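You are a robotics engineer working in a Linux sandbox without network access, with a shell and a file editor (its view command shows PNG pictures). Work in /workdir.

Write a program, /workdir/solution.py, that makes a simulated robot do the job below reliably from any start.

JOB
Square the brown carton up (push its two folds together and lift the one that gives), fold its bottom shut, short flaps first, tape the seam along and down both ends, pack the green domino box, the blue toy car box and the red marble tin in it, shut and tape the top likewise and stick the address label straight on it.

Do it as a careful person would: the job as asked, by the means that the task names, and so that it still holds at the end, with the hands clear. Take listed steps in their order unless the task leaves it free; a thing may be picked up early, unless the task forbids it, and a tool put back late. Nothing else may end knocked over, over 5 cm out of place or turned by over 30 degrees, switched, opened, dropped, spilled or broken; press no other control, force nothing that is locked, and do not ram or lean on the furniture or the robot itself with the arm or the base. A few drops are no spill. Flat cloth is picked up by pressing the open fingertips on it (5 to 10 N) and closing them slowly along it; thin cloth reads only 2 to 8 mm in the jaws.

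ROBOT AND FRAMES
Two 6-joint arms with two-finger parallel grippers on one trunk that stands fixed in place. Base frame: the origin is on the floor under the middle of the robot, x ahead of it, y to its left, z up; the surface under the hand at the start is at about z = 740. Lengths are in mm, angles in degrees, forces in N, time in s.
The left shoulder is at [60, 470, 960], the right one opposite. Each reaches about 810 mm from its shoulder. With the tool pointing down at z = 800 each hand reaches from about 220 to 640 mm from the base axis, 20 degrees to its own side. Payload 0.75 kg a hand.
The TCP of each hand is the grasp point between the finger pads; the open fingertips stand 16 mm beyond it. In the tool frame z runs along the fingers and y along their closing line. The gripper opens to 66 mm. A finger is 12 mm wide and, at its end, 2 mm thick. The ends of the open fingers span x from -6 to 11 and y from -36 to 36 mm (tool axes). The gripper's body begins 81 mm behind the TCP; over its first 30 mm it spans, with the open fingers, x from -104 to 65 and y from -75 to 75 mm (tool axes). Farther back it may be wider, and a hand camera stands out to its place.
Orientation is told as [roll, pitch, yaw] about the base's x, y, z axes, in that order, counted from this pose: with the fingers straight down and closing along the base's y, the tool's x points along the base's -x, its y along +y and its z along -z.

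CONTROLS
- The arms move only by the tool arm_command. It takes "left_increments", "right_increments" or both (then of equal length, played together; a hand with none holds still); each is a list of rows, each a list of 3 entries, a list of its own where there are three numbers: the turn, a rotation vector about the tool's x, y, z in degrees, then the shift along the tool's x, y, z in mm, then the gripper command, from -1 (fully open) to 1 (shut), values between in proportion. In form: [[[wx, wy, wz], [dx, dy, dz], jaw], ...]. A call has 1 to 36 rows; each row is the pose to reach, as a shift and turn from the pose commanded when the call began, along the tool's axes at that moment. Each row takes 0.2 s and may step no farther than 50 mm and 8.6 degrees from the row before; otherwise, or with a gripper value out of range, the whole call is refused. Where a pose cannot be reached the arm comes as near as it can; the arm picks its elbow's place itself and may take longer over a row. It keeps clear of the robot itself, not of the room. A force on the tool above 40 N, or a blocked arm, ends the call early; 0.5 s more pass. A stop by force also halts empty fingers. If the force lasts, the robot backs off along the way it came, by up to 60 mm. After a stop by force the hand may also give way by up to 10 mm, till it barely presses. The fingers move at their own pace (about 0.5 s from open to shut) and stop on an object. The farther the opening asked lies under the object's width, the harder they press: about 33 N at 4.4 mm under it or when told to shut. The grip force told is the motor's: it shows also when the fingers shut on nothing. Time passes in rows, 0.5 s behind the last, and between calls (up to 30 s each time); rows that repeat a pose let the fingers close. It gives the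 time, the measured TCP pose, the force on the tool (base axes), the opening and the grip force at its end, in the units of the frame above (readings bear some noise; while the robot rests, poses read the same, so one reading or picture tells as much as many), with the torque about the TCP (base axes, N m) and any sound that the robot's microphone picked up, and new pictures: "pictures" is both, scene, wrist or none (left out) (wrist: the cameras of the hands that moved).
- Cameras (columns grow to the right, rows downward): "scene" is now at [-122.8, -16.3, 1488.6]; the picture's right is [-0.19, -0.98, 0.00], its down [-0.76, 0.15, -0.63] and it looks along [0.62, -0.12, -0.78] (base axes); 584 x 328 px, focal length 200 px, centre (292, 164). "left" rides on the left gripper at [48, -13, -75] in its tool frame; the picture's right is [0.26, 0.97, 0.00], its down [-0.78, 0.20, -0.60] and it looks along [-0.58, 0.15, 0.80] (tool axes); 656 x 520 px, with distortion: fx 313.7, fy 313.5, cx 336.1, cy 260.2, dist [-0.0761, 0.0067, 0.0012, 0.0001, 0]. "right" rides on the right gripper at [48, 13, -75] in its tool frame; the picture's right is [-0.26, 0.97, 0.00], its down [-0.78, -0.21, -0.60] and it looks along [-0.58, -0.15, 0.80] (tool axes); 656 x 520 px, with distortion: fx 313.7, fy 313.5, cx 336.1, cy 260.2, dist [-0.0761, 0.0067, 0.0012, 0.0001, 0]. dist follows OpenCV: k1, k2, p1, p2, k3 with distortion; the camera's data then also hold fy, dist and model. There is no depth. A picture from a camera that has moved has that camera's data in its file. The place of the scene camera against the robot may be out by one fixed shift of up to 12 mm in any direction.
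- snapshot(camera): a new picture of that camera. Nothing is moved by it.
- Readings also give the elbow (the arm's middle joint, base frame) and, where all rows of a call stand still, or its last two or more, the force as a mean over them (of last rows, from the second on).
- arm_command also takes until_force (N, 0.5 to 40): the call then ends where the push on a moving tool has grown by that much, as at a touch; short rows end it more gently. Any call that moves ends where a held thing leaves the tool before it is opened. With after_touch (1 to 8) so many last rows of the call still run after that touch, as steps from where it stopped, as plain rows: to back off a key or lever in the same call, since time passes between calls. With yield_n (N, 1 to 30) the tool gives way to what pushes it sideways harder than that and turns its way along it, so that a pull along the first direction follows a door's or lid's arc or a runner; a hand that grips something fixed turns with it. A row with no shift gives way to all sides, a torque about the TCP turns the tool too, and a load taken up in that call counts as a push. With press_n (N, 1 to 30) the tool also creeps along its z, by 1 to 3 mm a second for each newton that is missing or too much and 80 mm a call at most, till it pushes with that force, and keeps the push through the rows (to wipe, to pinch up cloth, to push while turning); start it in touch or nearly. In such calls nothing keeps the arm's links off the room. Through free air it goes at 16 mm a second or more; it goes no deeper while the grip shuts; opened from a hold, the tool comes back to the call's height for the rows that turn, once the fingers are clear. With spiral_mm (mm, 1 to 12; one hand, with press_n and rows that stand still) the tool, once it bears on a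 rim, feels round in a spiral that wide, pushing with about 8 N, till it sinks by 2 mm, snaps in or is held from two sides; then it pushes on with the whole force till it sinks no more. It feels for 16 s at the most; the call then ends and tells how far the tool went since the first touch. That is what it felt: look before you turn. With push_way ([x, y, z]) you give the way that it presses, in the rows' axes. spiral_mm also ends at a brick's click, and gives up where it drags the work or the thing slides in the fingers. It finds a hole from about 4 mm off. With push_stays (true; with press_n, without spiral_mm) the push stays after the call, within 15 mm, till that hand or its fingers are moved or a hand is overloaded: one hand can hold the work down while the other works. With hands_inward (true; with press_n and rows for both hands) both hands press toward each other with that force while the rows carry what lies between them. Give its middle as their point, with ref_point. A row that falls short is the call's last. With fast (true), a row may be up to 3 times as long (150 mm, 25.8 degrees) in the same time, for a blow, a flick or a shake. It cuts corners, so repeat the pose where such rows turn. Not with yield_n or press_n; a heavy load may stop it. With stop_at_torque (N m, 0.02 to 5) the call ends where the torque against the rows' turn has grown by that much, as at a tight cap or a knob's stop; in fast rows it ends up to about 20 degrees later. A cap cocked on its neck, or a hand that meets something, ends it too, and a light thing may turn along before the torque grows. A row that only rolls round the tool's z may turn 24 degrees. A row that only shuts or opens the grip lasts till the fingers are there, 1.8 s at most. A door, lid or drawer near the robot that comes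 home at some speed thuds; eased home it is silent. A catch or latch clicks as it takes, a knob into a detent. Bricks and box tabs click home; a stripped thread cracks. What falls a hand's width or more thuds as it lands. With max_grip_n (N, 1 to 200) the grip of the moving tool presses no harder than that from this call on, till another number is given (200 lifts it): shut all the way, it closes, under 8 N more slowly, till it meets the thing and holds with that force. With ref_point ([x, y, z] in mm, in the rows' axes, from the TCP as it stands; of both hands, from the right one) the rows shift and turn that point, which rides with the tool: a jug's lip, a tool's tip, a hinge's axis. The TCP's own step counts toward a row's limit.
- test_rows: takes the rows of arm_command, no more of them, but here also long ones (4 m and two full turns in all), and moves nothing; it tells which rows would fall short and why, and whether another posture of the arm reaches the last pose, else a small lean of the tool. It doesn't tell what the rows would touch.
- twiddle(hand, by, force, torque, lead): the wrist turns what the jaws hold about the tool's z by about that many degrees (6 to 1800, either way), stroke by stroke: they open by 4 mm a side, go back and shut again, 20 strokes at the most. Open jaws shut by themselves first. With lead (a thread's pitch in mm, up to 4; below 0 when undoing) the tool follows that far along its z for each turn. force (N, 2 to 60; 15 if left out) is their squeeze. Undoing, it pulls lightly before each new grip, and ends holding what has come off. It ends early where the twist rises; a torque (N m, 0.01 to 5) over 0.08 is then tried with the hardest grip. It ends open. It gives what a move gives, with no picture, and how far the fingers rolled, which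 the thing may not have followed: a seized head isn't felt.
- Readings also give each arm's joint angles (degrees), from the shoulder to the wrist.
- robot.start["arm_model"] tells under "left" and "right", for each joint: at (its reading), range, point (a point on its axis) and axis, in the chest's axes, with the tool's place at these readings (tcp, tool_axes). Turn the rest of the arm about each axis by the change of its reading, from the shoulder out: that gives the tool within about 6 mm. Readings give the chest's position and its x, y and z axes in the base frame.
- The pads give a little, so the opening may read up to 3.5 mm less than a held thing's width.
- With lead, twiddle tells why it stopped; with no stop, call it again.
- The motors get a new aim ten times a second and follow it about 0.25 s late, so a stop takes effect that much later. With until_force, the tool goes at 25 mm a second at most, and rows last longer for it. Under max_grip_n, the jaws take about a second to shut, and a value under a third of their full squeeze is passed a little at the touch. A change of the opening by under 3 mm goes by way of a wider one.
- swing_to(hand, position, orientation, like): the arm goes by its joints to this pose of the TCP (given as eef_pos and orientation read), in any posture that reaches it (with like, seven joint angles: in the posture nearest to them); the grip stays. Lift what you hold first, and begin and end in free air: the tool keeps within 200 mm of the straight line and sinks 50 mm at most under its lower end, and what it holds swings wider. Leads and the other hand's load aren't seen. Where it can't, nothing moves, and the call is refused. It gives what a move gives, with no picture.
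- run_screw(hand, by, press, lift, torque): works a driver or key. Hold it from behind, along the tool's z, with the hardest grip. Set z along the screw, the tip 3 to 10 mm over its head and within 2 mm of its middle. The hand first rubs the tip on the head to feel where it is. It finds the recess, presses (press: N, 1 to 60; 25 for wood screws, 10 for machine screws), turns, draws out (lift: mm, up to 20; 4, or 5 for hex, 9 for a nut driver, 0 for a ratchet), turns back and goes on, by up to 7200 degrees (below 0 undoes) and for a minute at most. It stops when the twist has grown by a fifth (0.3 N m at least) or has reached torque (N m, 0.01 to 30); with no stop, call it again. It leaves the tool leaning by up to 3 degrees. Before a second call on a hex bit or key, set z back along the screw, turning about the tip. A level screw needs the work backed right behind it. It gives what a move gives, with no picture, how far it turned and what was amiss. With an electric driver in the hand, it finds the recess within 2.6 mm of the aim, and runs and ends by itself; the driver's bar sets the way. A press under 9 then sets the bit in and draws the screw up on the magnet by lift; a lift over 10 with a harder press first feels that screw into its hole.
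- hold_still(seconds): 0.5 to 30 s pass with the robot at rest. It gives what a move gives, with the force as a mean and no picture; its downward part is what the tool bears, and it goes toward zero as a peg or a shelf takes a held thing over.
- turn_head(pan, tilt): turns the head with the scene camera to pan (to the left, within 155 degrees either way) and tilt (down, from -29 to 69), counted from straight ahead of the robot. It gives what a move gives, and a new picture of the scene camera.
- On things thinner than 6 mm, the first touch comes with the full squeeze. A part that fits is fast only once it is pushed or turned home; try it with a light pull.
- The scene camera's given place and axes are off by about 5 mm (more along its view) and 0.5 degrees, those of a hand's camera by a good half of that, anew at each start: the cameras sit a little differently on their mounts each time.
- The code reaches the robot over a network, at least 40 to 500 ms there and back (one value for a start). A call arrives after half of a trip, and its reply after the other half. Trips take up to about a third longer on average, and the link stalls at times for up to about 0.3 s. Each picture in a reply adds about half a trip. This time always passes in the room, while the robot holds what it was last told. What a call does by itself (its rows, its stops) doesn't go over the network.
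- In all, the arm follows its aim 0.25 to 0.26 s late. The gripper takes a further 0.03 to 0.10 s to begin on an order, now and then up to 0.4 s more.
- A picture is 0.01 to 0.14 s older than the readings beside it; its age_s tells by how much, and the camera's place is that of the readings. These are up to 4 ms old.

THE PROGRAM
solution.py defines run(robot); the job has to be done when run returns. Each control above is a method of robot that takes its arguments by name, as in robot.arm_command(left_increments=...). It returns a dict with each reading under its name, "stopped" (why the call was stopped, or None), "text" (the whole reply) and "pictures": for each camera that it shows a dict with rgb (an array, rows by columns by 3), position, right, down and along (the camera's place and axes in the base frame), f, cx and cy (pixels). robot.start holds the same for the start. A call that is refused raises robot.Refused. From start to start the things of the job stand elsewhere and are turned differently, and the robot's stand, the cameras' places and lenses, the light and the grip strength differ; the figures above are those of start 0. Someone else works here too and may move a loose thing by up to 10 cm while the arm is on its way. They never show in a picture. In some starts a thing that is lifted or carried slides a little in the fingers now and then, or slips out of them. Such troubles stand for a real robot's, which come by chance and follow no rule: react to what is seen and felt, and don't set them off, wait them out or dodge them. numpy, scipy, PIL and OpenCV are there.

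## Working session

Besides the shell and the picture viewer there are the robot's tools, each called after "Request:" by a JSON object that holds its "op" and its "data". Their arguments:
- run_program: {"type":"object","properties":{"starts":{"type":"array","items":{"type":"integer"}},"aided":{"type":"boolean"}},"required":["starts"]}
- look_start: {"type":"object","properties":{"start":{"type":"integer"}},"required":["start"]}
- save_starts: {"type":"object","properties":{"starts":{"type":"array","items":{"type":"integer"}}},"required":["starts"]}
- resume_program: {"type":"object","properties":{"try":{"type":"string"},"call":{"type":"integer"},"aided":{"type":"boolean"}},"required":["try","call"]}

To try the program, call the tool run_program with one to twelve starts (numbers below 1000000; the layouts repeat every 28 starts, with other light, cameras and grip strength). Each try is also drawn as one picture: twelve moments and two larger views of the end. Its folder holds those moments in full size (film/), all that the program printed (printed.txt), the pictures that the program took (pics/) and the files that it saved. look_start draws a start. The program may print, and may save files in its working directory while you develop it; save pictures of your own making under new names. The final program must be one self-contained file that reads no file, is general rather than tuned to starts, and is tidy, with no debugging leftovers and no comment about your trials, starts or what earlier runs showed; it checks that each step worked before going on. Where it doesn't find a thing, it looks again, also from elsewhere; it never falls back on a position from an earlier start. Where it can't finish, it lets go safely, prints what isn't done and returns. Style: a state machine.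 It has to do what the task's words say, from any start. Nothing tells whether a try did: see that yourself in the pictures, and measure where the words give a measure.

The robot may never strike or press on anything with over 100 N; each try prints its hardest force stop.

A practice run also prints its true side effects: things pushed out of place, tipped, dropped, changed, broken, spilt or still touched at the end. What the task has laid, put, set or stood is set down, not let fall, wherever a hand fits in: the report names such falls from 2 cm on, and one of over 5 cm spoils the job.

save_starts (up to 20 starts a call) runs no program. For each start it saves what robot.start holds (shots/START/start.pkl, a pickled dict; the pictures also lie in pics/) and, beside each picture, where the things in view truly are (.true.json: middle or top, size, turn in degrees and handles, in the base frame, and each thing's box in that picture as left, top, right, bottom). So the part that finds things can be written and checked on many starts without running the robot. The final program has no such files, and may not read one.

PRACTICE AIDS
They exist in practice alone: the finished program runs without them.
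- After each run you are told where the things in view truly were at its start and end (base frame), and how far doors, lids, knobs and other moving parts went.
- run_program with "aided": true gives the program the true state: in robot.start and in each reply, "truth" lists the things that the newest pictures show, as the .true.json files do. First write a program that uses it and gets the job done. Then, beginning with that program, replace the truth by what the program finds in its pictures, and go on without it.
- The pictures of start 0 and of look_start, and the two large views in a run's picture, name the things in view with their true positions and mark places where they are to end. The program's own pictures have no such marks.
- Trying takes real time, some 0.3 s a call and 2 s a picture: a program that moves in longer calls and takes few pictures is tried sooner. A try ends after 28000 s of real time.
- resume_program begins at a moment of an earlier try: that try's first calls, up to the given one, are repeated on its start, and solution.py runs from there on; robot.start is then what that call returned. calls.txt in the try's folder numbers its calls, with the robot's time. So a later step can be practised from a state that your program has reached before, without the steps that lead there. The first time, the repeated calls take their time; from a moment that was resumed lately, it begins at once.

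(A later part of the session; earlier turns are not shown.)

```bash
cd /workdir; for e in 36 39 37 38; do echo "# e$e"; cat dev/e$e.py; done; cat dev/e6.py
```

```text
# e36
def main(robot):
    g = resumed(robot); L, R = g.arms
    g.move({L: L.goal + 40 * UP, R: R.goal + 40 * UP})
    truth(); K = kpose(); carton_block(K, 175); W = Pose((410, -78, 740), Rz(-42))
    behind = lambda B, out: tip(B.at(-124 - 5 - out, 0, 78), B.R @ axes(V(sind(28), 0, -cosd(28)), x=V(-1, 0, 0)))
    g.grip({L: OPEN}); g.travel(L, behind(K, 15), behind(W, 0))
    g.move({L: [behind(K, 0), behind(K.blend(W, .6), 0), behind(W, 0)]}, step=6, hold=2); repk('slid')
    g.move({L: [behind(W, 15), behind(W, 15) + 90 * UP]}); truth(); repk('free')
    K = W if dry() else kpose(); carton_block(K, 175); u, w = K.R[:, 0], K.R[:, 1]; MEM['K'] = K
    GUN = Pose((521, -446, 769), Rz(-10)); ln = 36
    P = tip(GUN.at(-28, -17, -22), axes(GUN.R @ V(sind(ln), 0, -cosd(ln)), x=GUN.R[:, 0]))
    g.travel(R, P + V(-20, 0, 90), P); truth('right'); print(SEEN['red tape gun'])
    g.grip({R: jaw_for(44)}); g.move({R: P}, step=10); g.settle(R); show('at', R)
    g.grip({R: SHUT}); MEM['gun'] = R.pose.inv() @ GUN; R.load = MEM['gun'].at(GUN_POINTS)
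    g.move({R: P + V(0, 0, 40)}, step=5); g.move({R: P + V(0, 0, 150)}); truth(); repg('lift', R)
    H = 103
    hold = lambda z, lean=34: tip(K.at(-75, 0, H + z), axes(K.R @ V(sind(lean), 0, -cosd(lean)), x=-u))
    g.grip({L: OPEN}); g.travel(L, hold(90, 25), hold(0)); g.settle(L)
    g.move({L: [hold(40, 30), hold(4)]}, step=8, push={L: -8 * UP}); repk('down'); show('down', L)
    g.run({L: [L.q_goal] * 4}, push={L: -22 * UP}); repk('push'); show('push', L)
    carton_block(K, 112)
    H = 103 + 1.75; E = 123.75; r = 11.5
    tool = lambda uu, z, a: gun_at(K.at(uu, 0, z), -u, a) @ MEM['gun'].inv()
    def roller(): return K.local((R.pose @ MEM['gun']).at(143, -49, 0))
    def st(tag):
        t = tr().get('red tape gun'); Gp = R.pose @ MEM['gun']
        print(tag, '#%d' % g.calls, 'K', roller(), 'F', (R.force @ K.R).round(), R.gap, *([Gp.local(t['centre']), Gp.local(t['handles'][0])] if t else []))
    def go(tag, uu, z, a, fu, fz, **k):
        ok = g.move({R: tool(uu, z, a)}, push={R: fu * u + (fz + 3.5) * UP}, **{**dict(step=6, spin=4), **k}); st(tag)
        if not ok: raise Trouble(tag)
    R.push = 3.5 * UP
    g.travel(R, tool(E + 35, H + 30, 135), tool(E + 35, H - 58, 135), tool(135, H + 11, 120), tool(0, H + 11, 90)); 
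    F = 8; D = 4
    go('ready', E + 35, H - 62, 135, 0, 0, step=25, spin=6)
    go('touch', E + r, H - 62, 135, 0, 0)
    go('press', E + r, H - 62, 135, -F, 0, hold=2); uf = roller()[0]
    go('up', uf, H - 45, 135, -F, D)
    go('up', uf, H - 5, 135, -F, D)
    z = H + r + 2
    for k in range(4):
        go('over', uf - 3, z, 135, -F + 2, D)
        if dry() or roller()[2] > H + r - 4: break
        z += 5
    go('edge', E - 14, H + r + 1, 120, -D, -F + 1)
    go('top', 80, H + r, 100, -D, -F - 2); zt = roller()[2]
    go('top', 15, zt, 95, -D, -F - 2); truth()
    g.run({L: [L.q_goal] * 2}, push={L: 0 * UP}); g.move({L: L.goal + 25 * UP}, jaws={L: [SHUT]})
    d = K.R @ V(-cosd(50), sind(50), 0)
    side = lambda z: tip(K.at(-30, 66, H + z), axes(-d * sind(38) - UP * cosd(38), x=d))
    g.move({L: [side(25), side(2)]}); g.run({L: [L.q_goal] * 3}, push={L: -22 * UP}); repk('side')
    go('top', -50, zt, 85, -D, -F - 2)
    go('top', -E + 10, zt, 60, -D, -F - 2)
    x = -E - r - 2
    for k in range(4):
        go('over', x, zt - 3, 38, -D, -F)
        if dry() or roller()[0] < -E - r + 4: break
        x -= 5
    go('edge', -E - r - 1, H - 14, 26, F - 3, -D)
    go('down', -E - r, H - 30, 28, F, -D); un = roller()[0]
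    go('down', un, H - 64, 33, F, -D); snap('scene', 'down')
    for a in (40, 46, 52, 58): go('pitch %d' % a, un, H - 64, a, 6, -2, spin=3)
    go('away', -E - 35, H - 50, 55, 0, 0); snap('scene', 'away'); st('away')
    g.move({R: tool(-E - 45, H + 60, 55)})
    g.run({L: [L.q_goal] * 2}, push={L: 0 * UP}); g.move({L: L.goal + 60 * UP + 60 * w}); repk('free')
    P = GUN @ MEM['gun'].inv()
    g.travel(R, P + V(0, 0, 90), P); g.move({R: P + 10 * UP}); g.move({R: P}, step=4, push={R: 0 * UP}); g.grip({R: jaw_for(44)}); R.load = np.zeros((0, 3)); g.move({R: P + V(-20, 0, 90)}); g.grip({R: OPEN})
    g.travel(R, best_look(R, K.at(E + 110, -80, H + 130), K.at(E, 0, H - 10))); snap(R, 'far'); print(tr().get('red tape gun'))
    g.travel(R, best_look(R, K.at(-E - 70, -70, H + 170), K.at(-E, 0, H - 10), 850)); snap(R, 'near'); g.travel(R, V(20, 0, 90, 0, 85, 20))
    LB = Pose((579, 170, 815), Rz(-119))
    g.travel(L, best_look(L, LB.at(0, -150, 70), LB.at(0, -30, 0), 770)); snap(L, 'lab0')
    g.travel(L, best_look(L, LB.at(-130, -90, 40), LB.at(0, -30, -10), 770)); snap(L, 'lab1'); snap('scene', 'end')
# e39
def main(robot):
    g = resumed(robot); L, R = g.arms
    K = MEM['K']; u, w = K.R[:, 0], K.R[:, 1]; carton_block(K, 112); GUN = Pose((521, -446, 769), Rz(-10))
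    H = 103 + 1.75; E = 123.75; r = 11.5
    tool = lambda uu, z, a: gun_at(K.at(uu, 0, z), -u, a) @ MEM['gun'].inv()
    def roller(): return K.local((R.pose @ MEM['gun']).at(143, -49, 0))
    def st(tag):
        t = tr().get('red tape gun'); Gp = R.pose @ MEM['gun']
        print(tag, '#%d' % g.calls, 'K', roller(), 'F', (R.force @ K.R).round(), R.gap, *([Gp.local(t['centre']), Gp.local(t['handles'][0])] if t else []))
    def go(tag, uu, z, a, fu, fz, **k):
        ok = g.move({R: tool(uu, z, a)}, push={R: fu * u + (fz + 3.5) * UP}, **{**dict(step=6, spin=4), **k}); st(tag)
        if not ok: raise Trouble(tag)
    F = 8; D = 3
    go('ready', E + 35, H - 33, 135, 0, 0)
    go('touch', E + r, H - 33, 135, 0, 0)
    go('press', E + r, H - 33, 135, -F, 0, hold=2); uf = roller()[0]
    go('back', uf, H - 54, 135, -F, -D, hold=1)
    go('up', uf, H - 35, 135, -F, D)
    go('up', uf, H - 5, 135, -F, D)
    z = H + r + 2
    for k in range(4):
        go('over', uf - 3, z, 135, -F + 2, D)
        if dry() or roller()[2] > H + r - 4: break
        z += 5
    go('edge', E - 14, H + r + 1, 120, -D, -F + 1)
    go('top', 80, H + r, 100, -D, -F - 2); zt = roller()[2]
    go('top', 15, zt, 95, -D, -F - 2); truth()
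    g.run({L: [L.q_goal] * 2}, push={L: 0 * UP}); g.move({L: L.goal + 25 * UP}, jaws={L: [SHUT]})
    d = K.R @ V(-cosd(50), sind(50), 0)
    side = lambda z: tip(K.at(-30, 66, H + z), axes(-d * sind(38) - UP * cosd(38), x=d))
    g.move({L: [side(25), side(2)]}); g.run({L: [L.q_goal] * 3}, push={L: -22 * UP}); repk('side')
    go('top', -50, zt, 85, -D, -F - 2)
    go('top', -E + 10, zt, 60, -D, -F - 2)
    x = -E - r - 2
    for k in range(4):
        go('over', x, zt - 3, 38, -D, -F)
        if dry() or roller()[0] < -E - r + 4: break
        x -= 5
    go('edge', -E - r - 1, H - 14, 26, F - 3, -D)
    go('down', -E - r, H - 30, 28, F, -D); un = roller()[0]
    go('down', un, H - 50, 32, F, -D, hold=1)
    for a in (40, 46, 52, 58): go('pitch %d' % a, un, H - 52, a, 6, 0, spin=3)
    go('away', -E - 35, H - 50, 55, 0, 0); snap('scene', 'away'); st('away')
    g.move({R: tool(-E - 45, H + 60, 55)})
    g.run({L: [L.q_goal] * 2}, push={L: 0 * UP}); g.move({L: L.goal + 60 * UP + 60 * w}); repk('free')
    P = GUN @ MEM['gun'].inv()
    g.travel(R, P + V(0, 0, 90), P); g.move({R: P + 10 * UP}); g.move({R: P}, step=4, push={R: 0 * UP}); g.grip({R: jaw_for(44)}); R.load = np.zeros((0, 3)); g.move({R: P + V(-20, 0, 90)}); g.grip({R: OPEN})
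    g.travel(R, best_look(R, K.at(E + 110, -80, H + 130), K.at(E, 0, H - 10))); snap(R, 'far'); print(tr().get('red tape gun'))
    g.travel(R, best_look(R, K.at(-E - 70, -70, H + 170), K.at(-E, 0, H - 10), 850)); snap(R, 'near'); g.travel(R, V(20, 0, 90, 0, 85, 20))
# e37
def main(robot):
    g = resumed(robot); L, R = g.arms
    K = Pose((410, -81.5, 740), Rz(-40)); carton_block(K, 108); u, w = K.R[:, 0], K.R[:, 1]
    LB = Pose((579, 170, 815), Rz(-119)); g.things['feeder'] = Block(LB, (-60, -27, -75), (60, 92, 1))
    def lab(tag):
        t = tr().get('address label'); print(tag, '#%d' % g.calls, *([K.local(t['centre']), t['size'], round(wrap(t['yaw'] - K.yaw)), t['tilt'], t['foot_top_z']] if t else []), 'gap', L.gap, 'F', L.force.round())
    g.grip({L: OPEN}); snap(L, 'lab1')
    def pinch(F, p, back=0): return tip(F.at(0, -36, -3), F.R @ Rx(-p) @ Rz(18) @ axes(V(0, 1, 0), x=V(1, 0, 0))).shifted(0, 0, -back)
    g.travel(R, best_look(R, K.at(60, 10, 230), LB.at(0, -20, 0)))
    g.travel(L, pinch(LB, 25, 45), pinch(LB, 25)); g.grip({L: jaw_for(30)}); g.settle(L); snap(L, 'ready')
    g.move({L: pinch(LB, 25)}, step=6); g.settle(L); show('at', L); snap(L, 'at'); snap(R, 'at'); lab('at')
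    g.grip({L: SHUT}); snap(R, 'shut'); lab('shut')
    g.move({L: L.goal + 15 * UP}, step=3); snap(R, 'up15'); lab('up15')
    g.move({L: L.goal + 30 * UP - 15 * LB.R[:, 1]}, step=5); snap(R, 'up45'); lab('up45')
    g.move({L: L.goal + 60 * UP - 30 * LB.R[:, 1]}, step=10); snap(R, 'up105'); lab('up105')
    g.travel(R, best_look(R, K.at(-10, -220, 190), K.at(-10, -30, 120)))
    T = K @ Pose((0, -30, 105), Rz(-90))
    g.move({L: pinch(T + 85 * UP, 22)}); g.settle(L); snap(R, 'over'); lab('over'); snap('scene', 'over'); snap(L, 'over')
# e38
def main(robot):
    g = resumed(robot); L, R = g.arms
    K = Pose((410, -81.5, 740), Rz(-40)); carton_block(K, 108); K = K.shifted(12, 25, 0); u, w = K.R[:, 0], K.R[:, 1]
    def lab(tag):
        t = tr().get('address label'); print(tag, '#%d' % g.calls, *([K.local(t['centre']), t['size'], round(wrap(t['yaw'] - K.yaw)), t['tilt'], t['foot_top_z']] if t else []), 'gap', L.gap, 'F', (L.force @ K.R).round(), 'tip', K.local(L.pose.at(0, 0, 16)))
    def pinch(uu, z, p): return tip(K.at(uu, -30, 105 + z), K.R @ Rz(-90) @ Rx(-p) @ Rz(18) @ axes(V(0, 1, 0), x=V(1, 0, 0)))
    g.move({L: pinch(-24, 52, 24)}, step=8); snap(R, 'a52'); lab('52')
    arc = lambda z: pinch(49 - np.sqrt(85.5 ** 2 - z * z), z, 24)
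    for z in (40, 25, 12, 5):
        g.move({L: arc(z)}, step=4); snap(R, 'a%d' % z); lab(z)
    press = lambda uu, ww, z: tip(K.at(uu, ww, 105 + z), K.R @ axes(V(-sind(20), sind(10), -cosd(20)), x=V(-1, 0, 0)))
    g.grip({R: jaw_for(50)}); g.travel(R, press(25, -30, 30), press(25, -30, 0)); g.move({R: press(25, -30, 1)}, step=6); g.run({R: [R.q_goal] * 3}, push={R: -8 * UP}); lab('pressed'); snap('scene', 'pressed')
    g.move({L: L.goal + 5 * UP}, jaws={L: [jaw_for(12)]}, hold=2); snap(L, 'open'); lab('open')
    g.move({L: L.goal - 12 * u}, step=3); snap(L, 'back12'); lab('back12')
    g.move({L: L.goal - 15 * u + 10 * UP}, step=4); snap(L, 'back37'); lab('back37')
    g.move({L: L.goal - 5 * u + 40 * UP}); lab('off'); snap(R, 'off'); g.move({L: L.goal + 80 * UP - 30 * u + 60 * w})
    g.move({R: press(-40, -30, 0)}, step=6); lab('wiped')
    g.move({R: press(-40, -30, 40)}, push={R: 0 * UP}); g.grip({R: OPEN})
    g.travel(R, best_look(R, K.at(-10, -170, 170), K.at(-10, -30, 105))); snap(R, 'side'); lab('end')
    g.travel(R, best_look(R, K.at(0, -70, 300), K.at(0, -20, 105))); snap(R, 'top')
def main(robot):
    g = resumed(robot); L, R = g.arms
    C = Pose((426, -65, 740), Rz(-90))
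    g.grip({L: OPEN, R: OPEN})
    def lean(a, d): return axes(C.R @ (V(*d) * sind(a) - UP * cosd(a)), x=-C.R @ V(*d))
    g.glide({L: V(20, 0, 90, 0, 90, 20)})
    for i, (p, d, a) in enumerate([((305, -40, 22), unit(V(-.35, 1, 0)), 35), ((300, -30, 22), unit(V(-1, 1, 0)), 25), ((50, -120, 28), unit(V(-.3, 1, 0)), 25)]):
        P = tip(C.at(p), lean(a, d))
        g.move({R: R.goal + V(0, 0, 860 - R.goal.p[2])}); g.glide({R: postures('right', P + V(0, 0, 90))[0]}); g.move({R: P}, hold=2); snap(R, 'c%d' % i)
    g.move({R: R.goal + V(0, 0, 100)}); g.glide({R: V(20, 0, 90, 0, 90, 20)})
    for i, (p, d, a) in enumerate([((-135, -40, 22), unit(V(.35, 1, 0)), 35)]):
        P = tip(C.at(p), lean(a, d))
        g.glide({L: postures('left', P + V(0, 0, 90))[0]}); g.move({L: P}, hold=2); snap(L, 'c%d' % i)
```

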